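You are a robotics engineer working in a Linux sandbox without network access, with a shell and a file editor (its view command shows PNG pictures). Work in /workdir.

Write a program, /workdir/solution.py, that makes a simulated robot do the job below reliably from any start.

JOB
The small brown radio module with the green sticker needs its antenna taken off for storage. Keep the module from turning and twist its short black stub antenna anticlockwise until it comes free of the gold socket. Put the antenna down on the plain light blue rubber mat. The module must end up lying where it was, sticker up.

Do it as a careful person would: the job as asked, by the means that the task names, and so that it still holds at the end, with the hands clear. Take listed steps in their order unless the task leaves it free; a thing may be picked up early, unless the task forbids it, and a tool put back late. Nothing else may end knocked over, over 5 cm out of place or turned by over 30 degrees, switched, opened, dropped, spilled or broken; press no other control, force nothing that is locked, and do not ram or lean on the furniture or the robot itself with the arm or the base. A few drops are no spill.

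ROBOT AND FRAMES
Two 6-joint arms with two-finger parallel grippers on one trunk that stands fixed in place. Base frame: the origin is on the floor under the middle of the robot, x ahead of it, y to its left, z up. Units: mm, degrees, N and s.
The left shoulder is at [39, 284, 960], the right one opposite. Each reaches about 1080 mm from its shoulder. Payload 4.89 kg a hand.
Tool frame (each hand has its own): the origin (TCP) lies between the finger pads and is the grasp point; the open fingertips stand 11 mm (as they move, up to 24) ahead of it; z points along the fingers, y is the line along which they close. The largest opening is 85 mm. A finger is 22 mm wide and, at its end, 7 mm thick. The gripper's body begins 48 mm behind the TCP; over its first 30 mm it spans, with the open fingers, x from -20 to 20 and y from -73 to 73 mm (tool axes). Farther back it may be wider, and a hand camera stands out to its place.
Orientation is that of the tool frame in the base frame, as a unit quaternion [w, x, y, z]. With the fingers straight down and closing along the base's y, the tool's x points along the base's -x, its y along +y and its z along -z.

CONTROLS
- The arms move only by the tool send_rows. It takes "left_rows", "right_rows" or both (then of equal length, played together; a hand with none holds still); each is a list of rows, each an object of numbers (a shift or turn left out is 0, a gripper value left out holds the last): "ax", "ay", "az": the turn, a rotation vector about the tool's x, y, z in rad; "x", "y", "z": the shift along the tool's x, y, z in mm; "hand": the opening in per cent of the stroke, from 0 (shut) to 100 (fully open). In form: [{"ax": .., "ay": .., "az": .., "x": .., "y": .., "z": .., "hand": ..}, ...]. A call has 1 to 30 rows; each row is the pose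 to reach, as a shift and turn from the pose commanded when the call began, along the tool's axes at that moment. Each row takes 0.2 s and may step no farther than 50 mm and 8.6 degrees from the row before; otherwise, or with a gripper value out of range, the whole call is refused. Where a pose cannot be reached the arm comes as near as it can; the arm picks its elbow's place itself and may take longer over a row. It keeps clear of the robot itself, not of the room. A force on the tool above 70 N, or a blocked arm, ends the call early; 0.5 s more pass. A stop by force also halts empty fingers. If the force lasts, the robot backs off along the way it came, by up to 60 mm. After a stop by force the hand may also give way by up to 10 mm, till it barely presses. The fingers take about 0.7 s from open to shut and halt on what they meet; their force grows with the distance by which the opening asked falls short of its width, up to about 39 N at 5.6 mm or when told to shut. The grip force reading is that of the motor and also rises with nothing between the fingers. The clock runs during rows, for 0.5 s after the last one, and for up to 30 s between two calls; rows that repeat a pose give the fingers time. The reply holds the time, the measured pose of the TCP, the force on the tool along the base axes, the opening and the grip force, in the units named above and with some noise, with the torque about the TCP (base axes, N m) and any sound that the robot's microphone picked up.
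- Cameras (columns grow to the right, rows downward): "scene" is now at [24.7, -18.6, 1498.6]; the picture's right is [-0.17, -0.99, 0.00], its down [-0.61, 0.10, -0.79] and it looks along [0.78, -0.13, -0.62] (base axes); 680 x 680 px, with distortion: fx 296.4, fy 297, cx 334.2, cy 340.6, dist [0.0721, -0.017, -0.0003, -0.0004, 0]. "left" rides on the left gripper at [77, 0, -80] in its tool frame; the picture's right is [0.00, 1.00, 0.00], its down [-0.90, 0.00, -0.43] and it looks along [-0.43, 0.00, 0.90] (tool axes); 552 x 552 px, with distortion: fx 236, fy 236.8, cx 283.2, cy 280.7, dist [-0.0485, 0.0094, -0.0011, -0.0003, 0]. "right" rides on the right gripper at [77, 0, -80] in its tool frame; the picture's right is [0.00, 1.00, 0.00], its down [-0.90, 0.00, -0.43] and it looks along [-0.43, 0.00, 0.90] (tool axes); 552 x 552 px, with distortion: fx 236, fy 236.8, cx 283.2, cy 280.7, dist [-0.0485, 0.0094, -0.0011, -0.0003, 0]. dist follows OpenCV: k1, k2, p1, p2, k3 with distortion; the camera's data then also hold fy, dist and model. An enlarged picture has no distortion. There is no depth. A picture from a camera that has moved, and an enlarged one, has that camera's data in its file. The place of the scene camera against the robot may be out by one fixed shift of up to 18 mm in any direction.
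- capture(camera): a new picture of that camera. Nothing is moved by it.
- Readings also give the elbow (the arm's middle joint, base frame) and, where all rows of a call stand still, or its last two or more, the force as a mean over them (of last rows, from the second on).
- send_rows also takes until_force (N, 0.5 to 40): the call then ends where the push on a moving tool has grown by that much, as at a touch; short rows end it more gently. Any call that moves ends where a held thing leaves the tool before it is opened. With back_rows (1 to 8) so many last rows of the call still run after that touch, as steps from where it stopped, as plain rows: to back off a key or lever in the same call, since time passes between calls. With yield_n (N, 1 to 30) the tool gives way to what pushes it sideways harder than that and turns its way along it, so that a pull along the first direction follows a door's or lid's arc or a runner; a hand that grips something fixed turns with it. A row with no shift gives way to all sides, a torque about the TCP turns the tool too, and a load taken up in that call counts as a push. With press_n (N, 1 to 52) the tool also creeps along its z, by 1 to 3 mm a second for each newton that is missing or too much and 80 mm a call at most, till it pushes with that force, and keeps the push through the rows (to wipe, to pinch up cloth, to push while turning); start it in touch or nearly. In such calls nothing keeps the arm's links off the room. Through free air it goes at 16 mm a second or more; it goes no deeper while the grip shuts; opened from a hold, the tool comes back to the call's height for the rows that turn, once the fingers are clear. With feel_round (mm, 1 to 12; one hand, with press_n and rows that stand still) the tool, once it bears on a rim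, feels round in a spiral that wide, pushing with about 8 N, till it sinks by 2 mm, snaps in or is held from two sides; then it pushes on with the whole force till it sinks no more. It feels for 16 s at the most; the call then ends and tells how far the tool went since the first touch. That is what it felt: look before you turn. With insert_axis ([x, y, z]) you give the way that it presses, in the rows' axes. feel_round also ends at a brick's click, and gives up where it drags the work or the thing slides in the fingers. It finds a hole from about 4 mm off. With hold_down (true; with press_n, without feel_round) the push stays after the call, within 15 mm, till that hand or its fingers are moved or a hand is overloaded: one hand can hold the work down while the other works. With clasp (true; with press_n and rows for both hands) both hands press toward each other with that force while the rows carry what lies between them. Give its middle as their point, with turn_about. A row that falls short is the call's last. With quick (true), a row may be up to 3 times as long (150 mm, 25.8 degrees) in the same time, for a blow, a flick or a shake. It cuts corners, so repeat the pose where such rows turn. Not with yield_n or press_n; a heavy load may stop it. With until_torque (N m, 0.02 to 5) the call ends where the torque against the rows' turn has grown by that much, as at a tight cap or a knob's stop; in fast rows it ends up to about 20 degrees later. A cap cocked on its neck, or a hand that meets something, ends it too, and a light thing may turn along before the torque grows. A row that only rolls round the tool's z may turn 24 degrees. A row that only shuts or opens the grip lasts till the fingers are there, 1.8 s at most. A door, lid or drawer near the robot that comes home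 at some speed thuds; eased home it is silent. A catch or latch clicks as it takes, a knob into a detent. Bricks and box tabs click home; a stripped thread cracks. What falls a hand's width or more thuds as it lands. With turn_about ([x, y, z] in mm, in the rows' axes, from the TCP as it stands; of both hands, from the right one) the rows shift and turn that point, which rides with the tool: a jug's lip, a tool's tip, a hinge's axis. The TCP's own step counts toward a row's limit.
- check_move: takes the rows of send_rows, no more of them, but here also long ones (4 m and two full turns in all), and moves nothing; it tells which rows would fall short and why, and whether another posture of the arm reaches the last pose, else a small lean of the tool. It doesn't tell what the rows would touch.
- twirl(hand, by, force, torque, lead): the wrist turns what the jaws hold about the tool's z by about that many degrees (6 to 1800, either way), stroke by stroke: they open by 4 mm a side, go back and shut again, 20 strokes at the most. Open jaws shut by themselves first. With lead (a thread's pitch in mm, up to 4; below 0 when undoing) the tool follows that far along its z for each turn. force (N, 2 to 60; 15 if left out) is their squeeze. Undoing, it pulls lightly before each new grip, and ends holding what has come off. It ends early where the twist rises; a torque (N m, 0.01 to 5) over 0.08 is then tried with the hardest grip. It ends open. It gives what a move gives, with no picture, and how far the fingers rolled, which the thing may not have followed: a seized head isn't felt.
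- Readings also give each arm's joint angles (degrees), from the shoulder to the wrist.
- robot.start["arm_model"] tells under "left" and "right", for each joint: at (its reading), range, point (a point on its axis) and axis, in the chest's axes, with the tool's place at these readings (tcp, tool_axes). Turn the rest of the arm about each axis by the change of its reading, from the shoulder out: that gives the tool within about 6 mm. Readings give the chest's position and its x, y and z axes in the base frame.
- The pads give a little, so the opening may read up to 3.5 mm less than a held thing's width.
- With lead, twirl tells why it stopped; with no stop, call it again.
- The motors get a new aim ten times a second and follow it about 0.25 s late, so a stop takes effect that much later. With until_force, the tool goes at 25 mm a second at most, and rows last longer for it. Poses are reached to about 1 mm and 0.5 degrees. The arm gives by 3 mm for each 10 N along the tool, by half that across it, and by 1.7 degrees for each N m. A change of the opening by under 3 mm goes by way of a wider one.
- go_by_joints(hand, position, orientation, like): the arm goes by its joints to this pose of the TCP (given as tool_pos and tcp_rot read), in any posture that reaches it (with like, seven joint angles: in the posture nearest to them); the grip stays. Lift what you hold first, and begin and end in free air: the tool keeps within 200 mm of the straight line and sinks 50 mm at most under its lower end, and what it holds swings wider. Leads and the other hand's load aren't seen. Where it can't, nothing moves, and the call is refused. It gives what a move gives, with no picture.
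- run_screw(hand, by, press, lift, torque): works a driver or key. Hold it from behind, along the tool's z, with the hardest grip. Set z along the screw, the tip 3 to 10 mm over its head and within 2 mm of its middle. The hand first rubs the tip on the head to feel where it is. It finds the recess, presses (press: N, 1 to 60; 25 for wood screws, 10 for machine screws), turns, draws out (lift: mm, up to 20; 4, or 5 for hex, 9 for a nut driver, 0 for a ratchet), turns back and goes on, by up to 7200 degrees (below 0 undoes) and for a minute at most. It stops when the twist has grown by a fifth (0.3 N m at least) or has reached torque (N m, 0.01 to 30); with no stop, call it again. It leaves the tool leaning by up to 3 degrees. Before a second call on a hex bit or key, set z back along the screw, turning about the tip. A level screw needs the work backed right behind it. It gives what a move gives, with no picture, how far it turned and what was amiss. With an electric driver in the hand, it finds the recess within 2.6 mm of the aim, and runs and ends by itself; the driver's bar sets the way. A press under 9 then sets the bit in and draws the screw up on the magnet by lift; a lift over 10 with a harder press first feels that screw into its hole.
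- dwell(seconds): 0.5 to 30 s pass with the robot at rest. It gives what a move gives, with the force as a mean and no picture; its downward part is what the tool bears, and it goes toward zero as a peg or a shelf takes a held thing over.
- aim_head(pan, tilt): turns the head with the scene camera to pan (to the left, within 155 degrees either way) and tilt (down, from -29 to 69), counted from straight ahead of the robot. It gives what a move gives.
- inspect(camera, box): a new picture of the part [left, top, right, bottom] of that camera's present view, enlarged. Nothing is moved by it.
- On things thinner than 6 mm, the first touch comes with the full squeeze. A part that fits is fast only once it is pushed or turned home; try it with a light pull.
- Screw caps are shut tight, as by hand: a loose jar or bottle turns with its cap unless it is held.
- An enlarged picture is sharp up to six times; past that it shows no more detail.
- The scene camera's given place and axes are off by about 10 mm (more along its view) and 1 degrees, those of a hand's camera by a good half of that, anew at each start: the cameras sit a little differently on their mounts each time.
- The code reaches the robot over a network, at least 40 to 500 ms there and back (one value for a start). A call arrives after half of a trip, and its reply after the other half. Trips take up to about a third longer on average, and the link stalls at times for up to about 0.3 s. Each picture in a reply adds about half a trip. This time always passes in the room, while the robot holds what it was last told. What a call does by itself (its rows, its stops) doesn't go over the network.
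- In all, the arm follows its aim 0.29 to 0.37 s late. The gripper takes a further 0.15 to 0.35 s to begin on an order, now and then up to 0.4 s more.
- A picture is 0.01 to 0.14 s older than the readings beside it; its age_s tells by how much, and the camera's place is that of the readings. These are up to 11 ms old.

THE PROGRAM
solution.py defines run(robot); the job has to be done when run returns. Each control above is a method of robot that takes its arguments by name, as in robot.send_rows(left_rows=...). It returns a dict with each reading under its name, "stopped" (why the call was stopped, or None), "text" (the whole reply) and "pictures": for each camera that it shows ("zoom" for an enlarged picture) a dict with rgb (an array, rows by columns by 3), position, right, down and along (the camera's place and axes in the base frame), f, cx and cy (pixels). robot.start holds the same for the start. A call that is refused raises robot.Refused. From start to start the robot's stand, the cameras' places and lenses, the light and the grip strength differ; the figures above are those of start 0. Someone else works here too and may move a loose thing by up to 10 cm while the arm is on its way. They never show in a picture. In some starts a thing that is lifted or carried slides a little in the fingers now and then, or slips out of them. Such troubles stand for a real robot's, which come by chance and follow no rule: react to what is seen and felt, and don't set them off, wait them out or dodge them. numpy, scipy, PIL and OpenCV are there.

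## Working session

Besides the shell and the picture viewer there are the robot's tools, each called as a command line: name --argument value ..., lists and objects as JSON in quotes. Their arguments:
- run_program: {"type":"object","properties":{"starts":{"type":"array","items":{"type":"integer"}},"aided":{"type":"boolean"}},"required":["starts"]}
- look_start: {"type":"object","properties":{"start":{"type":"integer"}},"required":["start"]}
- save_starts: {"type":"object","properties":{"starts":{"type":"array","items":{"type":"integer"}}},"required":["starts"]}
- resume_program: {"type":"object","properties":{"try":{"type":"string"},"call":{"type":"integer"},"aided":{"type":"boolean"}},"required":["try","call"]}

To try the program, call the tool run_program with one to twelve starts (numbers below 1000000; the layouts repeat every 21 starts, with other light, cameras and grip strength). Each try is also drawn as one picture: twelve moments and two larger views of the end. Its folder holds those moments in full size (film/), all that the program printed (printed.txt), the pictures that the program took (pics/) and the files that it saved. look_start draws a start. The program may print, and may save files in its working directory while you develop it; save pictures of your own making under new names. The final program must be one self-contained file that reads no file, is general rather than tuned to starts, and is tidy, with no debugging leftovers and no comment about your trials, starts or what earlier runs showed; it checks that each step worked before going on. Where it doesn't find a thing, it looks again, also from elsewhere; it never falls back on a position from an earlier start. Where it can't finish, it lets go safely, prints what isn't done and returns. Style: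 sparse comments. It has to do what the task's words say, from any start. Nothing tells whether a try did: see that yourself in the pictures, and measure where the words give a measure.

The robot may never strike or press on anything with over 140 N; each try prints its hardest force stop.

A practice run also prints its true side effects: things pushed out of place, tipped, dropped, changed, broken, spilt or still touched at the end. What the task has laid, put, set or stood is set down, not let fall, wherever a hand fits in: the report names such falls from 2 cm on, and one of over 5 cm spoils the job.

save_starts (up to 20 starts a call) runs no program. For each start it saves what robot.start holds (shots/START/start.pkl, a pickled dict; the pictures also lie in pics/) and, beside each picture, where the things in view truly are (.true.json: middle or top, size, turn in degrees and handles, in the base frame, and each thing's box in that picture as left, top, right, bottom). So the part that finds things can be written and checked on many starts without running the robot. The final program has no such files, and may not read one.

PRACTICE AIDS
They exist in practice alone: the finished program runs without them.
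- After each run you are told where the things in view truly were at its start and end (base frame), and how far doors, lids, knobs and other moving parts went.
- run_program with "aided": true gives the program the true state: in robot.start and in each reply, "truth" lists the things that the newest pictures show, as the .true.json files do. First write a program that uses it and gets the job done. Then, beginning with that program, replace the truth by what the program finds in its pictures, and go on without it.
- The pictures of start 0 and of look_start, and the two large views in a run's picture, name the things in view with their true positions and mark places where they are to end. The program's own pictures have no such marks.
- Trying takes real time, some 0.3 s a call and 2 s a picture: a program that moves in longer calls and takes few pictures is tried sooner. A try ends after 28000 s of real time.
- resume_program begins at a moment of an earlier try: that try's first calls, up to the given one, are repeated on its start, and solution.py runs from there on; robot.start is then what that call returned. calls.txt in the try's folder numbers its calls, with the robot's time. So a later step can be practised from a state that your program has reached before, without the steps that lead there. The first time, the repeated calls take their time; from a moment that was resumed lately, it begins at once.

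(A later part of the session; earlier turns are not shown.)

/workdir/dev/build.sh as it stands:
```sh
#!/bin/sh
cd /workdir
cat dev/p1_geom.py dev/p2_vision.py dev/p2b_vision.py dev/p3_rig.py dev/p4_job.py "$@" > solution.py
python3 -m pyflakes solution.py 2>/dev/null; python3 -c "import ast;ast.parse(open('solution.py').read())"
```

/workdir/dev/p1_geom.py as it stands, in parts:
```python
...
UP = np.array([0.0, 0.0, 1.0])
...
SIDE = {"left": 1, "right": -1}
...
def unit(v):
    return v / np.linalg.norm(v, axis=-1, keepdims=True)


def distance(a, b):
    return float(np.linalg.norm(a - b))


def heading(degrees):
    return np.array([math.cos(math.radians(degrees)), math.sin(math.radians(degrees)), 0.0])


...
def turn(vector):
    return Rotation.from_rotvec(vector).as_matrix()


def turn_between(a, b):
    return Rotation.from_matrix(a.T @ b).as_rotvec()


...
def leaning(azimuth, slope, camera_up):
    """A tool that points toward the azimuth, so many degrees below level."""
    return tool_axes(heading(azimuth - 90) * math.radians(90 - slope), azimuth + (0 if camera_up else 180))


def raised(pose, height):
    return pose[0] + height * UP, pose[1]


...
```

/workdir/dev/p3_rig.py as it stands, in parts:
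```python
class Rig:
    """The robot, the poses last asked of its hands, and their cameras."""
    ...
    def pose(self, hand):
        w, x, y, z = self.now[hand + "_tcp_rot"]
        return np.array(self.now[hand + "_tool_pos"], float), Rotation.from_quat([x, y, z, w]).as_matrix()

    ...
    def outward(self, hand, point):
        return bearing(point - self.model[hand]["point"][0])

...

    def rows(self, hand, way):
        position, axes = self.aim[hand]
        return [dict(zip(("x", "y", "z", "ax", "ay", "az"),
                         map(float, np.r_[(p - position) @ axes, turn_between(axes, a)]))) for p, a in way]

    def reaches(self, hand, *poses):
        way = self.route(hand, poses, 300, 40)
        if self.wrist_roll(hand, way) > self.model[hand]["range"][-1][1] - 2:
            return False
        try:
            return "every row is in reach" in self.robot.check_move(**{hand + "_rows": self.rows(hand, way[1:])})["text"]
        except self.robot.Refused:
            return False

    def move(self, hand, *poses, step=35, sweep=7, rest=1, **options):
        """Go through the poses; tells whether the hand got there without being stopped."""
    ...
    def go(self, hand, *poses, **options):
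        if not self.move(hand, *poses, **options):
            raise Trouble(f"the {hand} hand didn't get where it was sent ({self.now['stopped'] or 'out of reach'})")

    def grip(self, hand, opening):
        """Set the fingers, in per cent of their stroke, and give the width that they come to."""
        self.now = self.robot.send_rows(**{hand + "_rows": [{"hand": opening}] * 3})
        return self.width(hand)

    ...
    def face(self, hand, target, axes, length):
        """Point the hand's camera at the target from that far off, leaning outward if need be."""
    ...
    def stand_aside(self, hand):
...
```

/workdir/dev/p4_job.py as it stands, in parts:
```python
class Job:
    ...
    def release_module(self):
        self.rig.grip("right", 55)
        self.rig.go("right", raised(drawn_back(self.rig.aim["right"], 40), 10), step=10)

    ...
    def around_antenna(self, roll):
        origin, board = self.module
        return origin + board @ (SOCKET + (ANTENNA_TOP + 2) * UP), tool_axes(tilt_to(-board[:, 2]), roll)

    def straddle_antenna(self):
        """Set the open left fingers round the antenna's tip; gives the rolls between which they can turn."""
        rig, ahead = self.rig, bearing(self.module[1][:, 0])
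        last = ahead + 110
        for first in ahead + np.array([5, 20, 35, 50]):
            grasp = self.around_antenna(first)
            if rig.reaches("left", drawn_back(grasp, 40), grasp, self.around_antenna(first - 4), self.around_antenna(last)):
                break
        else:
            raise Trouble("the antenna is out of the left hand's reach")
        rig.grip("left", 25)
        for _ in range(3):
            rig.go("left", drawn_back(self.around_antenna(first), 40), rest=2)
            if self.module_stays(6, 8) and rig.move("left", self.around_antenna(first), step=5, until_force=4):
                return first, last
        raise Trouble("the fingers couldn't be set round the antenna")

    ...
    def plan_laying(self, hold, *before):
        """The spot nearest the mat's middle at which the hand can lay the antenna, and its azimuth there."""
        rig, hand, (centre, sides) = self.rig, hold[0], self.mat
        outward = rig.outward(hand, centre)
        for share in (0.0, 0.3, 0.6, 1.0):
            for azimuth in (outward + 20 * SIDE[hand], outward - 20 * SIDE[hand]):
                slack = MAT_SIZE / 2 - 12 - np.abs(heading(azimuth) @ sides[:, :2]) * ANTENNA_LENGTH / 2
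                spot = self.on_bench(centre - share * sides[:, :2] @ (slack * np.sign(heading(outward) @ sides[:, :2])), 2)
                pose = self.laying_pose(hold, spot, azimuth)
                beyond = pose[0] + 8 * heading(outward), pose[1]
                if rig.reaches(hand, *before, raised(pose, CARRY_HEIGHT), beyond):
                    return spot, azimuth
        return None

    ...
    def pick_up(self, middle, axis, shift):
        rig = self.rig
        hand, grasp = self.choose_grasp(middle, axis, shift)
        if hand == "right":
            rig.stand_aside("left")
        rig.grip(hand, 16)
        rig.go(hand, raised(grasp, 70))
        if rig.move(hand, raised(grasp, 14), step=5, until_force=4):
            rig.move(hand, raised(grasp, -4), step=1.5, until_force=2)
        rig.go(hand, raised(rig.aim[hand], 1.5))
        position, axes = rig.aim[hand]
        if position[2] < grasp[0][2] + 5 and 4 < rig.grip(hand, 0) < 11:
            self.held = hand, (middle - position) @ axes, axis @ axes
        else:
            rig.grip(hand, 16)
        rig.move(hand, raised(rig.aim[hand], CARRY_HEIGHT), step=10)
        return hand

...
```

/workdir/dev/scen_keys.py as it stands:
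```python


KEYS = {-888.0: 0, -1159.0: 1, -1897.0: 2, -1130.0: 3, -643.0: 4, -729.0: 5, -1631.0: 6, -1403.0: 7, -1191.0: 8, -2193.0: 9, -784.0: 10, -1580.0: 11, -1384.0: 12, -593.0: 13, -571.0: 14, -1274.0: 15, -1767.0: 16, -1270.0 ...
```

run_program --starts '[13,14,15,18,20,9,10,11]' --aided true

```text
start 13: the program ran to its end; ended at 327 s after 165 calls; force stops 0; side effects: none; picture: runs/022_start13/film.png
truly, at the start (base frame, mm): radio module middle [741.0, 180.0, 805.0], turned 0.0 degrees; stub antenna middle [757.0, 171.0, 832.0], turned 0.0 degrees; coin cell marked C middle [865.0, 528.0, 802.0], turned 30.0 degrees; blue repair board middle [740.0, -300.0, 801.0], turned -90.0 degrees; coin cell marked B middle [853.0, 564.0, 802.0], turned 30.0 degrees; dark red radio development board middle [998.0, 304.0, 808.0], turned 2.0 degrees; mini USB plug middle [996.0, 374.0, 811.0], turned -178.0 degrees; coin cell marked A middle [865.0, 600.0, 802.0], turned 30.0 degrees; flux pen middle [826.0, -86.0, 806.0], turned -88.0 degrees; flux brush middle [881.0, 46.0, 806.0], turned -10.0 degrees; black USB lead middle [1047.0, 455.0, 818.0]; alcohol dispenser middle [990.0, 65.0, 842.0], turned -90.0 degrees; red computer serial wire middle [1074.0, 345.0, 806.0]; white computer serial wire middle [1076.0, 345.0, 806.0]; yellow computer serial wire middle [1077.0, 345.0, 807.0]; bronze pocket drive middle [970.0, 590.0, 804.0], turned -78.0 degrees
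truly, at the end (base frame, mm): radio module middle [743.0, 178.0, 805.0], turned 5.0 degrees
truly, parts that move: soldering station switch turns from -12 (shut) to 12 (open) degrees: -12 at the start, -12 to -12 on the way, -12 at the end; inner whip antenna turns from 0 (shut) to 90 (open) degrees: 87.9 at the start, 87.9 to 87.9 on the way, 87.9 at the end
SCEN 13 ('socket',)
53s pinch True; 3.7 4.4 3.6 3.6 2.8 3.7 0.0 194s search_antenna [758. 170. 829.] 170 -0.99; 246s pinch True; -0.0 305s set_down True; 313s search_antenna [896. -83. 805.] -14 0.12; Done.

start 14: the program ran to its end; ended at 285 s after 175 calls; force stops 0; side effects: none; picture: runs/022_start14/film.png
truly, at the start (base frame, mm): radio module middle [791.0, 130.0, 805.0], turned 0.0 degrees; stub antenna middle [807.0, 121.0, 832.0], turned 0.0 degrees; blue repair board middle [790.0, -350.0, 801.0], turned -90.0 degrees; flux pen middle [876.0, -136.0, 806.0], turned -88.0 degrees
truly, at the end (base frame, mm): radio module middle [792.0, 128.0, 805.0], turned 2.0 degrees
SCEN 14 ('lie', 'H', 30, -70, 90)
( [ 1.2 -2.  -0.9]) 51s pinch True; ( [0.1 1.9 1.8]) 3.6 1.8 3.7 4.0 3.7 3.1 0.0 179s set_down True; 188s search_antenna [813.  62. 802.] 72 -0.01; grasp right 0 72 -0.82; 235s set_down True; 271s search_antenna [ 950. -136.  804.] 41 0.07; Done.

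start 15: the program ran to its end; ended at 215 s after 185 calls; force stops 0; side effects: none; picture: runs/022_start15/film.png
truly, at the start (base frame, mm): radio module middle [791.0, 130.0, 805.0], turned 0.0 degrees; blue repair board middle [790.0, -350.0, 801.0], turned -90.0 degrees; stub antenna middle [807.0, 121.0, 832.0], turned 0.0 degrees; flux pen middle [876.0, -136.0, 806.0], turned -88.0 degrees; blue heat mat middle [950.0, -135.0, 801.0], turned -90.0 degrees
truly, at the end (base frame, mm): radio module middle [791.0, 130.0, 805.0], turned -1.0 degrees
truly, parts that move: fume fan switch turns from -12 (shut) to 12 (open) degrees: -12 at the start, -12 to -12 on the way, -12 at the end
SCEN 15 ('lie', 'H', 40, -130, -90)
50s pinch True; ( [-0.2  2.1  2.5]) 2.8 3.5 2.8 4.3 3.7 3.3 -0.4 182s set_down True; Stopped: the antenna was lost from sight.
Not done: the antenna isn't laid on the mat; the module wasn't seen lying in its place.

start 18: the program ran to its end; ended at 295 s after 149 calls; force stops 0; side effects: none; picture: runs/022_start18/film.png
truly, at the start (base frame, mm): radio module middle [791.0, 130.0, 805.0], turned 0.0 degrees; stub antenna middle [807.0, 121.0, 832.0], turned 0.0 degrees; blue repair board middle [790.0, -350.0, 801.0], turned -90.0 degrees
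truly, at the end (base frame, mm): radio module middle [792.0, 131.0, 805.0], turned -2.0 degrees
truly, parts that move: soldering station switch turns from -12 (shut) to 12 (open) degrees: -12 at the start, -12 to -12 on the way, -12 at the end; inner whip antenna turns from 0 (shut) to 90 (open) degrees: 87.9 at the start, 87.9 to 87.9 on the way, 87.9 at the end
SCEN 18 ('lie', 'M', -70, 120, -10)
57s pinch True; 3.0 3.4 3.5 4.7 4.5 3.2 4.8 3.4 0.1 229s set_down True; 237s search_antenna [882. -21. 803.] -4 0.03; grasp left 0 -4 -0.82; 272s set_down True; 280s search_antenna [ 951. -137.  805.] -12 0.10; Done.

start 20: the program ran to its end; ended at 253 s after 133 calls; force stops 0; side effects: none; picture: runs/022_start20/film.png
truly, at the start (base frame, mm): radio module middle [791.0, 130.0, 805.0], turned 0.0 degrees; stub antenna middle [807.0, 121.0, 832.0], turned 0.0 degrees; blue repair board middle [790.0, -350.0, 801.0], turned -90.0 degrees; flux pen middle [876.0, -136.0, 806.0], turned -88.0 degrees
truly, at the end (base frame, mm): radio module middle [791.0, 128.0, 805.0], turned 1.0 degrees
truly, parts that move: inner whip antenna turns from 0 (shut) to 90 (open) degrees: 87.9 at the start, 87.9 to 87.9 on the way, 87.9 at the end; soldering station switch turns from -12 (shut) to 12 (open) degrees: -12 at the start, -12 to -12 on the way, -12 at the end
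SCEN 20 ('lie', 'M', -125, 100, 45)
50s pinch True; 3.1 2.6 3.4 3.5 3.9 3.7 -0.3 190s set_down True; 200s search_antenna [825. -32. 804.] 42 0.07; grasp left 0 42 -0.82; 234s set_down True; 242s search_antenna [ 952. -136.  805.] -12 0.11; Done.

start 9: the program ran to its end; ended at 328 s after 184 calls; force stops 0; side effects: none; picture: runs/022_start9/film.png
truly, at the start (base frame, mm): radio module middle [791.0, 80.0, 805.0], turned 0.0 degrees; blue repair board middle [790.0, -400.0, 801.0], turned -90.0 degrees; flux pen middle [876.0, -186.0, 806.0], turned -88.0 degrees; stub antenna middle [807.0, 71.0, 832.0], turned 0.0 degrees; purple pasted board middle [965.0, -510.0, 801.0], turned -78.0 degrees; soldering iron cord middle [1007.0, -353.0, 807.0]; blue heat mat middle [950.0, -185.0, 801.0], turned -90.0 degrees
truly, at the end (base frame, mm): radio module middle [791.0, 81.0, 805.0], turned 2.0 degrees
truly, parts that move: soldering station switch turns from -12 (shut) to 12 (open) degrees: -12 at the start, -12 to -12 on the way, -12 at the end; iron heat knob turns from -120 (shut) to 120 (open) degrees: -0 at the start, -0 to -0 on the way, -0 at the end; inner whip antenna turns from 0 (shut) to 90 (open) degrees: 87.9 at the start, 87.9 to 87.9 on the way, 87.9 at the end
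SCEN 9 ('lie', 'H', 5, -26, 0)
53s pinch True; 3.1 4.2 4.1 3.9 3.7 3.7 -0.2 196s set_down True; 206s search_antenna [802.  55. 804.] -4 0.04; grasp left 0 -4 -0.82; 235s search_antenna [802.  55. 803.] -3 0.01; grasp left -20 -3 -0.82; 262s search_antenna [801.  55. 804.] -3 0.06; grasp left 20 -3 -0.82; 305s set_down True; 314s search_antenna [ 943. -150.  806.] -15 0.12; Done.

start 10: the program ran to its end; ended at 282 s after 170 calls; force stops 0; side effects: none; picture: runs/022_start10/film.png
truly, at the start (base frame, mm): radio module middle [741.0, 180.0, 805.0], turned 0.0 degrees; stub antenna middle [757.0, 171.0, 832.0], turned 0.0 degrees; blue repair board middle [740.0, -300.0, 801.0], turned -90.0 degrees; flux pen middle [826.0, -86.0, 806.0], turned -88.0 degrees; blue heat mat middle [900.0, -85.0, 801.0], turned -90.0 degrees; soldering iron cord middle [957.0, -253.0, 807.0]; purple pasted board middle [915.0, -410.0, 801.0], turned -78.0 degrees; flux brush middle [881.0, 46.0, 806.0], turned -10.0 degrees; coin cell marked C middle [865.0, 528.0, 802.0], turned 30.0 degrees; dark red radio development board middle [998.0, 304.0, 808.0], turned 2.0 degrees; clogged fume filter middle [1029.0, -72.0, 882.0], turned -90.0 degrees; coin cell marked B middle [853.0, 564.0, 802.0], turned 30.0 degrees
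truly, at the end (base frame, mm): radio module middle [741.0, 179.0, 805.0], turned 1.0 degrees
truly, parts that move: soldering station switch turns from -12 (shut) to 12 (open) degrees: -12 at the start, -12 to -12 on the way, -12 at the end; inner whip antenna turns from 0 (shut) to 90 (open) degrees: 87.9 at the start, 87.9 to 87.9 on the way, 87.9 at the end; iron heat knob turns from -120 (shut) to 120 (open) degrees: -0 at the start, -0 to -0 on the way, -0 at the end
SCEN 10 ('lie', 'M', 0, 70, -60)
50s pinch True; 3.6 4.7 4.3 2.9 4.2 3.0 0.1 188s set_down True; 198s search_antenna [913.  -5. 807.] -85 0.14; grasp right 0 95 -0.82; 244s set_down True; 269s search_antenna [901. -86. 803.] -139 0.00; Done.

start 11: the program ran to its end; ended at 233 s after 137 calls; force stops 0; side effects: none; picture: runs/022_start11/film.png
truly, at the start (base frame, mm): radio module middle [791.0, 130.0, 805.0], turned 0.0 degrees; blue repair board middle [790.0, -350.0, 801.0], turned -90.0 degrees; stub antenna middle [807.0, 121.0, 832.0], turned 0.0 degrees; flux pen middle [876.0, -136.0, 806.0], turned -88.0 degrees; mini USB plug middle [1046.0, 324.0, 811.0], turned -178.0 degrees; dark red radio development board middle [1048.0, 254.0, 808.0], turned 2.0 degrees; purple pasted board middle [965.0, -460.0, 801.0], turned -78.0 degrees; blue heat mat middle [950.0, -135.0, 801.0], turned -90.0 degrees; soldering iron cord middle [1007.0, -303.0, 807.0]
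truly, at the end (base frame, mm): radio module middle [791.0, 129.0, 805.0], turned 1.0 degrees
truly, parts that move: soldering station switch turns from -12 (shut) to 12 (open) degrees: -12 at the start, -12 to -12 on the way, -12 at the end; inner whip antenna turns from 0 (shut) to 90 (open) degrees: 87.9 at the start, 87.9 to 87.9 on the way, 87.9 at the end
SCEN 11 ('stand', 'H', 45, -110, 0)
46s pinch True; 6.0 3.6 3.2 2.0 4.2 3.8 0.0 170s set_down True; 178s search_antenna [832.  22. 825.] 163 -1.00; grasp left 0 0 -1.0; 212s set_down True; 220s search_antenna [ 943. -134.  806.] -14 0.06; Done.
```

```bash
cd /workdir; awk '$2>170' runs/022_start15/calls.txt | head -12 | tr '\n' ';'; echo; awk '$2>235 && $2<272 {printf "%s %s;",$2,substr($4,1,5)}' runs/022_start14/calls.txt; ls runs/022_start14/pics/*zoom.png | tail -n +11 | xargs -n1 basename | tr '\n' ' '
```

```text
90 173.6 s send_rows;91 175.6 s send_rows;92 178.3 s send_rows;93 180.1 s send_rows;94 182.1 s send_rows;95 184.5 s send_rows;96 184.7 s check_move;97 184.9 s check_move;98 185.2 s check_move;99 185.4 s check_move;100 185.6 s check_move;101 185.8 s check_move;
239.9 send_;241.6 send_;242.9 send_;244.3 send_;244.6 check;244.8 check;245.0 check;245.2 check;245.4 check;245.7 check;245.9 check;246.1 check;246.3 check;246.5 check;246.7 check;247.0 check;247.2 check;247.4 check;247.6 check;247.8 check;248.0 check;248.2 check;248.4 check;248.6 check;248.8 check;249.1 check;249.3 check;249.5 check;249.8 check;255.1 send_;257.4 send_;258.8 send_;259.1 inspe;259.4 check;261.3 send_;261.5 inspe;262.2 check;265.8 send_;267.2 send_;267.5 inspe;267.8 check;269.7 send_;271.2 send_;271.4 inspe;120_zoom.png 123_zoom.png 188_zoom.png 191_zoom.png 195_zoom.png 199_zoom.png 204_zoom.png 
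```

```bash
cd /workdir; cat > /tmp/t.py <<'E'

def run(robot):
    np.set_printoptions(precision=1, suppress=True, linewidth=200)
    robot.start.setdefault('pictures', {})
    for h in SIDE: robot.start['pictures'][h] = robot.capture(camera=h)['pictures'][h]
    rig = Rig(robot)
    print(rig.now['left_joint angles'], rig.pose('left')[0])
    cm = robot.check_move
    class P:
        Refused = robot.Refused
        def __getattr__(s, n): return getattr(robot, n)
        def check_move(s, **k):
            r = cm(**k); print(len(k['left_rows']), r['text'][:300]); return r
        def send_rows(s, **k):
            r = robot.send_rows(**k); print(r['left_joint angles'], r['left_tool_pos']); return r
    rig.robot = P()
    place = np.array([900., -80, 800]); az = rig.outward('left', place) + 22
    try: print(rig.face('left', place - 50 * heading(az + 90), leaning(az, 50, True), 245))
    except Trouble as t: print(t)
E
dev/build.sh /tmp/t.py; awk '$2>244 && $2<245' runs/022_start14/calls.txt | head -2
```

```text
129 244.3 s send_rows
130 244.6 s check_move
```

resume_program --try "022_start15" --call 95 --aided true

```text
start 15: the program ran to its end; ended at 186 s after 6 calls; force stops 0; side effects: none; picture: runs/023_start15/film.png
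truly, at the start (base frame, mm): radio module middle [791.0, 130.0, 805.0], turned 0.0 degrees; blue repair board middle [790.0, -350.0, 801.0], turned -90.0 degrees; stub antenna middle [807.0, 121.0, 832.0], turned 0.0 degrees; flux pen middle [876.0, -136.0, 806.0], turned -88.0 degrees; blue heat mat middle [950.0, -135.0, 801.0], turned -90.0 degrees
truly, at the end (base frame, mm): radio module middle [791.0, 130.0, 805.0], turned -1.0 degrees; stub antenna middle [832.0, -5.0, 804.0], turned 178.0 degrees; flux brush middle [931.0, -4.0, 806.0], turned -10.0 degrees; flux pen middle [876.0, -136.0, 806.0], turned -88.0 degrees; alcohol dispenser middle [1040.0, 15.0, 842.0], turned -90.0 degrees; blue heat mat middle [950.0, -135.0, 801.0], turned -90.0 degrees; clogged fume filter middle [1079.0, -122.0, 882.0], turned -90.0 degrees; dark red radio development board middle [1048.0, 254.0, 808.0], turned 2.0 degrees; fume fan middle [1100.0, -122.0, 869.0], turned -90.0 degrees; orange mains cable middle [1206.0, 51.0, 805.0]; soldering iron cord middle [1007.0, -303.0, 807.0]; computer power lead middle [1211.0, 111.0, 813.0]; blue repair board middle [790.0, -350.0, 801.0], turned -90.0 degrees; inner whip antenna middle [1236.0, 178.0, 873.0], turned to 87.9 degrees (shut 0.0, open 90.0)
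truly, parts that move: inner whip antenna turns from 0 (shut) to 90 (open) degrees: 87.9 at the start, 87.9 to 87.9 on the way, 87.9 at the end
[4.8, 53.7, 0.0, 65.3, 125.0, 40.4, 97.6] [831.2  35.3 875.9]
9 left hand would fall short: row 6, 7, 8, 9 (row 6: joint 6 at its end (1 is at the shoulder); short by 9.0 mm and 123.0 degrees; another posture of the arm reaches the last pose)
9 left hand would fall short: row 6, 7, 8, 9 (row 6: joint 6 at its end (1 is at the shoulder); short by 8.0 mm and 123.0 degrees; another posture of the arm reaches the last pose)
9 left hand would fall short: row 6, 7, 8, 9 (row 6: joint 6 at its end (1 is at the shoulder); short by 8.0 mm and 122.0 degrees; another posture of the arm reaches the last pose)
9 left hand would fall short: row 6, 7, 8, 9 (row 6: joint 6 at its end (1 is at the shoulder); short by 7.0 mm and 122.0 degrees; another posture of the arm reaches the last pose)
False
```

resume_program --try "022_start14" --call 130 --aided true

```text
start 14: the program ran to its end; ended at 246 s after 6 calls; force stops 0; side effects: none; picture: runs/024_start14/film.png
truly, at the start (base frame, mm): radio module middle [791.0, 130.0, 805.0], turned 0.0 degrees; stub antenna middle [807.0, 121.0, 832.0], turned 0.0 degrees; blue repair board middle [790.0, -350.0, 801.0], turned -90.0 degrees; flux pen middle [876.0, -136.0, 806.0], turned -88.0 degrees
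truly, at the end (base frame, mm): radio module middle [792.0, 128.0, 805.0], turned 2.0 degrees
[-33.7, -15.2, 0.0, 109.3, 94.2, 90.0, -33.7] [ 450.5  518.8 1099.7]
5 left hand would fall short: row 5 (row 5: joint 6 at its end (1 is at the shoulder); short by 10.0 mm and 21.0 degrees; another posture of the arm reaches the last pose)
5 left hand would fall short: row 5 (row 5: joint 6 at its end (1 is at the shoulder); short by 10.0 mm and 21.0 degrees; another posture of the arm reaches the last pose)
6 left hand would fall short: row 6 (row 6: joint 6 at its end (1 is at the shoulder); short by 9.0 mm and 23.0 degrees; another posture of the arm reaches the last pose)
6 left hand would fall short: row 6 (row 6: joint 6 at its end (1 is at the shoulder); short by 9.0 mm and 24.0 degrees; another posture of the arm reaches the last pose)
False
```

```bash
cd /workdir; python3 - <<'E'
s=open('dev/p3_rig.py').read()
a=s.index('    def rows'); b=s.index('    def reaches')
s=s[:a]+'''    def rows(self, hand, way):
        position, axes = self.aim[hand]
        rows, last = [], np.zeros(3)
        for goal, goal_axes in way:
            vector = turn_between(axes, goal_axes)
            if distance(vector, last) > math.pi:  # keep on turning past half a turn
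                vector = vector - 2 * math.pi * unit(vector)
            rows.append(dict(zip(("x", "y", "z", "ax", "ay", "az"), np.r_[(goal - position) @ axes, vector].tolist())))
            last = vector
        return rows

'''+s[b:]
open('dev/p3_rig.py','w').write(s)
E
dev/build.sh /tmp/t.py
```

```text
(no output)
```

resume_program --try "022_start15" --call 95 --aided true

```text
start 15: the program ran to its end; ended at 196 s after 5 calls; force stops 0; side effects: none; picture: runs/025_start15/film.png
truly, at the start (base frame, mm): radio module middle [791.0, 130.0, 805.0], turned 0.0 degrees; blue repair board middle [790.0, -350.0, 801.0], turned -90.0 degrees; stub antenna middle [807.0, 121.0, 832.0], turned 0.0 degrees; flux pen middle [876.0, -136.0, 806.0], turned -88.0 degrees; blue heat mat middle [950.0, -135.0, 801.0], turned -90.0 degrees
truly, at the end (base frame, mm): radio module middle [791.0, 130.0, 805.0], turned -1.0 degrees; flux pen middle [876.0, -136.0, 806.0], turned -88.0 degrees; stub antenna middle [832.0, -5.0, 804.0], turned 178.0 degrees; blue heat mat middle [950.0, -135.0, 801.0], turned -90.0 degrees; flux brush middle [931.0, -4.0, 806.0], turned -10.0 degrees; clogged fume filter middle [1079.0, -122.0, 882.0], turned -90.0 degrees; blue repair board middle [790.0, -350.0, 801.0], turned -90.0 degrees; alcohol dispenser middle [1040.0, 15.0, 842.0], turned -90.0 degrees; soldering iron cord middle [1007.0, -303.0, 807.0]; fume fan middle [1100.0, -122.0, 869.0], turned -90.0 degrees; purple pasted board middle [965.0, -460.0, 801.0], turned -78.0 degrees; soldering iron middle [1156.0, -370.0, 833.0], turned 0.0 degrees; solder reel middle [1045.0, -445.0, 813.0], turned -70.0 degrees; soldering station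 middle [1225.0, -250.0, 835.0], turned -90.0 degrees; orange mains cable middle [1206.0, 51.0, 805.0]; iron stand middle [1160.0, -370.0, 823.0], turned -90.0 degrees
truly, parts that move: inner whip antenna turns from 0 (shut) to 90 (open) degrees: 87.9 at the start, 87.9 to 87.9 on the way, 87.9 at the end
[4.8, 53.7, 0.0, 65.3, 125.0, 40.4, 97.6] [831.2  35.3 875.9]
9 every row is in reach
[16.2, 48.1, 0.0, 66.8, 142.5, 68.1, -21.2] [827.6, -36.7, 926.0]
[30.5, 54.8, 0.0, 58.6, 151.3, 103.9, -163.1] [823.0, -118.0, 926.3]
True
```

resume_program --try "022_start14" --call 130 --aided true

```text
start 14: the program ran to its end; ended at 255 s after 6 calls; force stops 0; side effects: none; picture: runs/026_start14/film.png
truly, at the start (base frame, mm): radio module middle [791.0, 130.0, 805.0], turned 0.0 degrees; stub antenna middle [807.0, 121.0, 832.0], turned 0.0 degrees; blue repair board middle [790.0, -350.0, 801.0], turned -90.0 degrees; flux pen middle [876.0, -136.0, 806.0], turned -88.0 degrees
truly, at the end (base frame, mm): radio module middle [792.0, 128.0, 805.0], turned 2.0 degrees; flux pen middle [876.0, -136.0, 806.0], turned -88.0 degrees; stub antenna middle [948.0, -135.0, 807.0], turned -51.0 degrees; blue heat mat middle [950.0, -135.0, 801.0], turned -90.0 degrees; flux brush middle [931.0, -4.0, 806.0], turned -10.0 degrees; clogged fume filter middle [1079.0, -122.0, 882.0], turned -90.0 degrees; blue repair board middle [790.0, -350.0, 801.0], turned -90.0 degrees; alcohol dispenser middle [1040.0, 15.0, 842.0], turned -90.0 degrees; soldering iron cord middle [1007.0, -303.0, 807.0]; fume fan middle [1100.0, -122.0, 869.0], turned -90.0 degrees; purple pasted board middle [965.0, -460.0, 801.0], turned -78.0 degrees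; soldering iron middle [1156.0, -370.0, 833.0], turned 0.0 degrees; solder reel middle [1045.0, -445.0, 813.0], turned -70.0 degrees; soldering station middle [1225.0, -250.0, 835.0], turned -90.0 degrees; orange mains cable middle [1206.0, 51.0, 805.0]; iron stand middle [1160.0, -370.0, 823.0], turned -90.0 degrees
[-33.7, -15.2, 0.0, 109.3, 94.2, 90.0, -33.7] [ 450.5  518.8 1099.7]
5 every row is in reach
[23.2, 34.5, 0.0, 84.8, 149.7, 97.5, -127.4] [746.3, 14.6, 962.2]
[30.7, 54.8, 0.0, 58.7, 151.6, 104.0, -163.1] [822.0, -119.7, 925.4]
[30.5, 55.0, 0.0, 57.6, 150.3, 103.7, -163.1] [825.0, -119.4, 927.6]
True
```

```bash
cd /workdir; cat > dev/scen2_tail.py <<'E'

MOVES = {0: (-60, 70, 0), 1: (30, 80, 20), 2: (-80, -50, -25), 3: (-20, -90, 35), 4: (70, 60, -15), 5: None}
_run2 = run
def run(robot):
    key = robot.start['left_tool_pos'][0] + robot.start['right_tool_pos'][1] * 7
    n = KEYS[min(KEYS, key=lambda k: abs(k - key))]
    mv = MOVES[n % 6]
    print('MOVE', n, mv)
    real = Job.hold_module
    def first(s):
        Job.hold_module = real
        rig, stale, park = s.rig, s.module, s.rig.aim['left']
        real(s)
        rig.stand_aside('left')
        p, a = rig.aim['right']
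        R = turn(math.radians(mv[2]) * UP)
        q = stale[0] + R @ (p - stale[0]) + [mv[0], mv[1], 0], R @ a
        rig.go('right', raised((p, a), 8), raised(q, 8), step=15, sweep=4)
        rig.go('right', q, step=2)
        s.release_module(); rig.stand_aside('right'); rig.go('left', park)
        s.module = stale
        print('moved', end='; ')
        real(s)
    if mv:
        Job.hold_module = first
    else:
        pl = Job.plan_laying
        Job.plan_laying = lambda s, hold, *b: None if hold[0] == 'left' else pl(s, hold, *b)
    _run2(robot)
E
dev/build.sh dev/debug_tail.py dev/scen_keys.py dev/scen2_tail.py
```

```text
(no output)
```

run_program --starts '[0,1,2,3,4,5]' --aided true

```text
start 0: the program ran to its end; ended at 345 s after 161 calls; force stops 0; side effects: none; picture: runs/027_start0/film.png
truly, at the start (base frame, mm): radio module middle [791.0, 80.0, 805.0], turned 0.0 degrees; stub antenna middle [807.0, 71.0, 832.0], turned 0.0 degrees; blue repair board middle [790.0, -400.0, 801.0], turned -90.0 degrees; flux pen middle [876.0, -186.0, 806.0], turned -88.0 degrees; coin cell marked C middle [915.0, 428.0, 802.0], turned 30.0 degrees
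truly, at the end (base frame, mm): radio module middle [733.0, 149.0, 805.0], turned 4.0 degrees
truly, parts that move: soldering station switch turns from -12 (shut) to 12 (open) degrees: -12 at the start, -12 to -12 on the way, -12 at the end; iron heat knob turns from -120 (shut) to 120 (open) degrees: -0 at the start, -0 to -0 on the way, -0 at the end
MOVE 0 (-60, 70, 0)
58s pinch True; moved; ( None) 95s pinch False; 124s survey_anew True; 146s pinch True; 2.7 4.6 3.7 3.0 4.4 2.9 -0.1 310s set_down True; 330s search_antenna [ 942. -178.  805.] -56 0.12; ( [ 1.7 -2.   0.1]) Done.

start 1: the program ran to its end; ended at 263 s after 152 calls; force stops 0; side effects: none; picture: runs/027_start1/film.png
truly, at the start (base frame, mm): radio module middle [741.0, 180.0, 805.0], turned 0.0 degrees; stub antenna middle [757.0, 171.0, 832.0], turned 0.0 degrees; blue repair board middle [740.0, -300.0, 801.0], turned -90.0 degrees; flux pen middle [826.0, -86.0, 806.0], turned -88.0 degrees; coin cell marked C middle [865.0, 528.0, 802.0], turned 30.0 degrees; dark red radio development board middle [998.0, 304.0, 808.0], turned 2.0 degrees; mini USB plug middle [996.0, 374.0, 811.0], turned -178.0 degrees; coin cell marked B middle [853.0, 564.0, 802.0], turned 30.0 degrees; soldering iron cord middle [957.0, -253.0, 807.0]; purple pasted board middle [915.0, -410.0, 801.0], turned -78.0 degrees; blue heat mat middle [900.0, -85.0, 801.0], turned -90.0 degrees; flux brush middle [881.0, 46.0, 806.0], turned -10.0 degrees; coin cell marked A middle [865.0, 600.0, 802.0], turned 30.0 degrees; alcohol dispenser middle [990.0, 65.0, 842.0], turned -90.0 degrees; three-wire serial plug middle [1077.0, 272.0, 816.0], turned 91.0 degrees; black USB lead middle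 [1047.0, 455.0, 818.0]
truly, at the end (base frame, mm): radio module middle [771.0, 259.0, 805.0], turned 20.0 degrees
truly, parts that move: TARE key slides from 0 (shut) to 2 (open) mm: -0 at the start, -0 to -0 on the way, -0 at the end; soldering station switch turns from -12 (shut) to 12 (open) degrees: -12 at the start, -12 to -12 on the way, -12 at the end
MOVE 1 (30, 80, 20)
44s pinch True; moved; ( None) 77s pinch False; 101s survey_anew True; 120s pinch True; 3.1 3.6 3.9 2.6 3.9 3.8 -0.3 246s set_down True; 254s search_antenna [895. -80. 806.] -15 0.12; Done.

start 2: the program ran to its end; ended at 651 s after 273 calls; force stops 0; side effects: none; picture: runs/027_start2/film.png
truly, at the start (base frame, mm): radio module middle [791.0, 130.0, 805.0], turned 0.0 degrees; blue repair board middle [790.0, -350.0, 801.0], turned -90.0 degrees; stub antenna middle [807.0, 121.0, 832.0], turned 0.0 degrees; flux pen middle [876.0, -135.0, 806.0], turned -88.0 degrees; purple pasted board middle [965.0, -460.0, 801.0], turned -78.0 degrees; soldering iron cord middle [1008.0, -303.0, 807.0]; blue heat mat middle [950.0, -135.0, 801.0], turned -90.0 degrees; TARE key middle [911.0, -653.0, 822.0], slid to -0.0 (shut 0.0, open 2.0); solder reel middle [1045.0, -445.0, 813.0], turned -70.0 degrees; parts scale middle [965.0, -615.0, 811.0], turned -90.0 degrees
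truly, at the end (base frame, mm): radio module middle [714.0, 81.0, 805.0], turned -28.0 degrees
truly, parts that move: TARE key slides from 0 (shut) to 2 (open) mm: -0 at the start, -0 to -0 on the way, -0 at the end
MOVE 2 (-80, -50, -25)
48s pinch True; moved; ( None) 81s pinch False; 107s survey_anew True; 124s pinch True; 3.7 3.1 5.0 5.4 4.7 3.6 4.8 5.5 3.7 6.0 4.5 4.3 3.6 5.9 3.7 5.3 4.7 2.8 5.0 5.0 3.7 4.4 5.4 3.8 3.9 4.3 5.3 4.7 3.4 6.2 Stopped: the antenna doesn't come free.
Not done: the antenna isn't off the module; the antenna isn't laid on the mat; the module wasn't seen lying in its place.

start 3: the program ran to its end; ended at 81 s after 40 calls; force stops 0; side effects: none; picture: runs/027_start3/film.png
truly, at the start (base frame, mm): radio module middle [791.0, 80.0, 805.0], turned 0.0 degrees; stub antenna middle [807.0, 71.0, 832.0], turned 0.0 degrees; blue repair board middle [790.0, -400.0, 801.0], turned -90.0 degrees
truly, at the end (base frame, mm): radio module middle [771.0, -8.0, 805.0], turned 36.0 degrees
MOVE 3 (-20, -90, 35)
54s pinch True; <stop right [745.3 -28.9 833.7]  the held thing left the tool; the commanded pose is now the w 0.0> Stopped: the right hand didn't get where it was sent (stopped in row 15 (right hand): the held thing left the tool; the commanded pose is now the measured one).
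Not done: the antenna isn't off the module; the antenna isn't laid on the mat; the module wasn't seen lying in its place.

start 4: the program ran to its end; ended at 708 s after 263 calls; force stops 0; side effects: none; picture: runs/027_start4/film.png
truly, at the start (base frame, mm): radio module middle [741.0, 180.0, 805.0], turned 0.0 degrees; blue repair board middle [740.0, -300.0, 801.0], turned -90.0 degrees; flux pen middle [826.0, -86.0, 806.0], turned -88.0 degrees; stub antenna middle [757.0, 171.0, 832.0], turned 0.0 degrees; blue heat mat middle [900.0, -85.0, 801.0], turned -90.0 degrees; soldering iron cord middle [957.0, -253.0, 807.0]; flux brush middle [881.0, 46.0, 806.0], turned -10.0 degrees; coin cell marked A middle [865.0, 600.0, 802.0], turned 30.0 degrees; purple pasted board middle [915.0, -410.0, 801.0], turned -78.0 degrees; clogged fume filter middle [1029.0, -72.0, 882.0], turned -90.0 degrees; mini USB plug middle [996.0, 374.0, 811.0], turned -178.0 degrees; dark red radio development board middle [998.0, 304.0, 808.0], turned 2.0 degrees; fume fan middle [1050.0, -72.0, 869.0], turned -90.0 degrees
truly, at the end (base frame, mm): radio module middle [812.0, 240.0, 805.0], turned -18.0 degrees
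MOVE 4 (70, 60, -15)
51s pinch True; moved; ( None) 84s pinch False; 112s survey_anew True; 135s pinch True; ( [0.6 1.8 2.5]) 3.7 3.0 3.7 4.4 3.4 3.8 4.1 3.8 3.5 4.3 3.6 3.7 4.1 3.4 3.9 4.3 4.2 3.8 3.3 3.4 4.3 3.7 3.0 3.3 3.7 3.6 4.1 3.6 4.2 3.6 Stopped: the antenna doesn't come free.
Not done: the antenna isn't off the module; the antenna isn't laid on the mat; the module wasn't seen lying in its place.

start 5: the program ran to its end; ended at 315 s after 200 calls; force stops 0; side effects: none; picture: runs/027_start5/film.png
truly, at the start (base frame, mm): radio module middle [791.0, 130.0, 805.0], turned 0.0 degrees; stub antenna middle [807.0, 121.0, 832.0], turned 0.0 degrees; blue repair board middle [790.0, -350.0, 801.0], turned -90.0 degrees; coin cell marked C middle [915.0, 478.0, 802.0], turned 30.0 degrees; coin cell marked B middle [903.0, 514.0, 802.0], turned 30.0 degrees; flux pen middle [876.0, -136.0, 806.0], turned -88.0 degrees; coin cell marked A middle [915.0, 550.0, 802.0], turned 30.0 degrees
truly, at the end (base frame, mm): radio module middle [790.0, 130.0, 805.0], turned 0.0 degrees
truly, parts that move: soldering station switch turns from -12 (shut) to 12 (open) degrees: -12 at the start, -12 to -12 on the way, -12 at the end
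MOVE 5 None
45s pinch True; 2.4 3.8 3.2 2.7 4.0 3.2 0.2 175s set_down True; 175s lay_aside ; 182s search_antenna [697. 130. 803.] 6 0.02; grasp right 0 18 -0.94; 233s search_antenna [697. 130. 802.] 6 0.00; grasp right -20 6 -1.0; 281s set_down True; 304s search_antenna [ 964. -137.  804.] -2 0.09; Done.
```

```bash
cd /workdir; python3 - <<'E'
s=open('dev/p4_job.py').read()
x='''        last = ahead + 110
        for first in ahead + np.array([5, 20, 35, 50]):
            grasp = self.around_antenna(first)
'''
y='''        stop = rig.outward("left", self.module[0]) + 18  # a stroke must not cross the wrist's stop
        for first in max(ahead, stop) + np.array([5, 20, 35, 50]):
            grasp, last = self.around_antenna(first), max(ahead + 110, first + 45)
'''
assert x in s; s=s.replace(x,y)
x='''        for share in (0.0, 0.3, 0.6, 1.0):
            for azimuth in (outward + 20 * SIDE[hand], outward - 20 * SIDE[hand]):
'''
y='''        for azimuth in outward + SIDE[hand] * np.array([20, 35, -20]):
            for share in (0.0, 0.3, 0.6, 1.0):
'''
assert x in s; s=s.replace(x,y)
x='''        rig.grip(hand, 16)
        rig.go(hand, raised(grasp, 70))
'''
y='''        opening = 16 + 40 * abs(float(axis @ grasp[1][:, 1]))
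        rig.grip(hand, opening)
        rig.go(hand, raised(grasp, 70))
'''
assert x in s; s=s.replace(x,y).replace("rig.grip(hand, 16)","rig.grip(hand, opening)")
open('dev/p4_job.py','w').write(s)
s=open('dev/scen2_tail.py').read()
s=s.replace("rig.go('right', raised((p, a), 8), raised(q, 8), step=15, sweep=4)\n        rig.go('right', q, step=2)","rig.move('right', raised((p, a), 8), raised(q, 8), step=15, sweep=4) and rig.go('right', q, step=2)")
open('dev/scen2_tail.py','w').write(s)
E
dev/build.sh dev/debug_tail.py dev/scen_keys.py dev/scen2_tail.py
```

```text
(no output)
```

run_program --starts '[0,2,3,4,5]' --aided true

```text
start 0: the program ran to its end; ended at 319 s after 156 calls; force stops 0; side effects: none; picture: runs/028_start0/film.png
truly, at the start (base frame, mm): radio module middle [791.0, 80.0, 805.0], turned 0.0 degrees; stub antenna middle [807.0, 71.0, 832.0], turned 0.0 degrees; blue repair board middle [790.0, -400.0, 801.0], turned -90.0 degrees; flux pen middle [876.0, -186.0, 806.0], turned -88.0 degrees; coin cell marked C middle [915.0, 428.0, 802.0], turned 30.0 degrees
truly, at the end (base frame, mm): radio module middle [733.0, 149.0, 805.0], turned 4.0 degrees
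truly, parts that move: soldering station switch turns from -12 (shut) to 12 (open) degrees: -12 at the start, -12 to -12 on the way, -12 at the end
MOVE 0 (-60, 70, 0)
58s pinch True; moved; ( None) 95s pinch False; 124s survey_anew True; 146s pinch True; 2.8 3.6 4.8 2.6 4.6 2.9 0.0 296s set_down True; 304s search_antenna [ 935. -168.  804.] -13 0.08; Done.

start 2: the program ran to its end; ended at 316 s after 179 calls; force stops 0; side effects: none; picture: runs/028_start2/film.png
truly, at the start (base frame, mm): radio module middle [791.0, 130.0, 805.0], turned 0.0 degrees; blue repair board middle [790.0, -350.0, 801.0], turned -90.0 degrees; stub antenna middle [807.0, 121.0, 832.0], turned 0.0 degrees; flux pen middle [876.0, -135.0, 806.0], turned -88.0 degrees; purple pasted board middle [965.0, -460.0, 801.0], turned -78.0 degrees; soldering iron cord middle [1008.0, -303.0, 807.0]; blue heat mat middle [950.0, -135.0, 801.0], turned -90.0 degrees; TARE key middle [911.0, -653.0, 822.0], slid to -0.0 (shut 0.0, open 2.0); solder reel middle [1045.0, -445.0, 813.0], turned -70.0 degrees; parts scale middle [965.0, -615.0, 811.0], turned -90.0 degrees
truly, at the end (base frame, mm): radio module middle [712.0, 80.0, 805.0], turned -28.0 degrees
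truly, parts that move: TARE key slides from 0 (shut) to 2 (open) mm: -0 at the start, -0 to -0 on the way, -0 at the end; soldering station switch turns from -12 (shut) to 12 (open) degrees: -12 at the start, -12 to -12 on the way, -12 at the end
MOVE 2 (-80, -50, -25)
48s pinch True; moved; ( None) 81s pinch False; 107s survey_anew True; 125s pinch True; 3.8 5.0 4.0 5.0 4.8 4.8 6.3 3.3 4.4 4.5 -0.1 296s set_down True; 303s search_antenna [ 945. -133.  805.] -12 0.08; Done.

start 3: the program ran to its end; ended at 316 s after 148 calls; force stops 0; side effects: none; picture: runs/028_start3/film.png
truly, at the start (base frame, mm): radio module middle [791.0, 80.0, 805.0], turned 0.0 degrees; stub antenna middle [807.0, 71.0, 832.0], turned 0.0 degrees; blue repair board middle [790.0, -400.0, 801.0], turned -90.0 degrees
truly, at the end (base frame, mm): radio module middle [774.0, -10.0, 805.0], turned 40.0 degrees
truly, parts that move: soldering station switch turns from -12 (shut) to 12 (open) degrees: -12 at the start, -12 to -12 on the way, -12 at the end
MOVE 3 (-20, -90, 35)
56s pinch True; moved; ( [-17.2 -92.   -1. ]) 91s pinch False; 123s survey_anew True; 142s pinch True; 3.4 2.8 3.6 3.9 3.5 3.2 0.2 293s set_down True; 304s search_antenna [ 938. -169.  805.] -14 0.11; Done.

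start 4: the program ran to its end; ended at 354 s after 171 calls; force stops 0; side effects: none; picture: runs/028_start4/film.png
truly, at the start (base frame, mm): radio module middle [741.0, 180.0, 805.0], turned 0.0 degrees; blue repair board middle [740.0, -300.0, 801.0], turned -90.0 degrees; flux pen middle [826.0, -86.0, 806.0], turned -88.0 degrees; stub antenna middle [757.0, 171.0, 832.0], turned 0.0 degrees; blue heat mat middle [900.0, -85.0, 801.0], turned -90.0 degrees; soldering iron cord middle [957.0, -253.0, 807.0]; flux brush middle [881.0, 46.0, 806.0], turned -10.0 degrees; coin cell marked A middle [865.0, 600.0, 802.0], turned 30.0 degrees; purple pasted board middle [915.0, -410.0, 801.0], turned -78.0 degrees; clogged fume filter middle [1029.0, -72.0, 882.0], turned -90.0 degrees; mini USB plug middle [996.0, 374.0, 811.0], turned -178.0 degrees; dark red radio development board middle [998.0, 304.0, 808.0], turned 2.0 degrees; fume fan middle [1050.0, -72.0, 869.0], turned -90.0 degrees
truly, at the end (base frame, mm): radio module middle [812.0, 242.0, 805.0], turned -17.0 degrees
truly, parts that move: soldering station switch turns from -12 (shut) to 12 (open) degrees: -12 at the start, -12 to -12 on the way, -12 at the end; inner whip antenna turns from 0 (shut) to 90 (open) degrees: 87.9 at the start, 87.9 to 87.9 on the way, 87.9 at the end; inner antenna swivel turns from 0 (shut) to 100 (open) degrees: -0 at the start, -0 to -0 on the way, -0 at the end
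MOVE 4 (70, 60, -15)
51s pinch True; moved; ( None) 85s pinch False; 116s survey_anew True; 141s pinch True; ( [0.5 1.8 2.2]) 3.1 3.1 4.5 3.5 4.3 3.5 3.5 3.0 3.6 2.5 -0.1 332s set_down True; 340s search_antenna [892. -80. 805.] -11 0.09; Done.

start 5: the program ran to its end; ended at 262 s after 155 calls; force stops 0; side effects: none; picture: runs/028_start5/film.png
truly, at the start (base frame, mm): radio module middle [791.0, 130.0, 805.0], turned 0.0 degrees; stub antenna middle [807.0, 121.0, 832.0], turned 0.0 degrees; blue repair board middle [790.0, -350.0, 801.0], turned -90.0 degrees; coin cell marked C middle [915.0, 478.0, 802.0], turned 30.0 degrees; coin cell marked B middle [903.0, 514.0, 802.0], turned 30.0 degrees; flux pen middle [876.0, -136.0, 806.0], turned -88.0 degrees; coin cell marked A middle [915.0, 550.0, 802.0], turned 30.0 degrees
truly, at the end (base frame, mm): radio module middle [790.0, 130.0, 805.0], turned 0.0 degrees
truly, parts that move: soldering station switch turns from -12 (shut) to 12 (open) degrees: -12 at the start, -12 to -12 on the way, -12 at the end
MOVE 5 None
46s pinch True; 2.9 3.7 4.2 3.0 3.9 2.9 0.2 176s set_down True; 176s lay_aside ; 183s search_antenna [695. 130. 803.] 6 0.02; grasp right 0 6 -0.94; 228s set_down True; 250s search_antenna [ 959. -135.  805.] -2 0.09; Done.
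```

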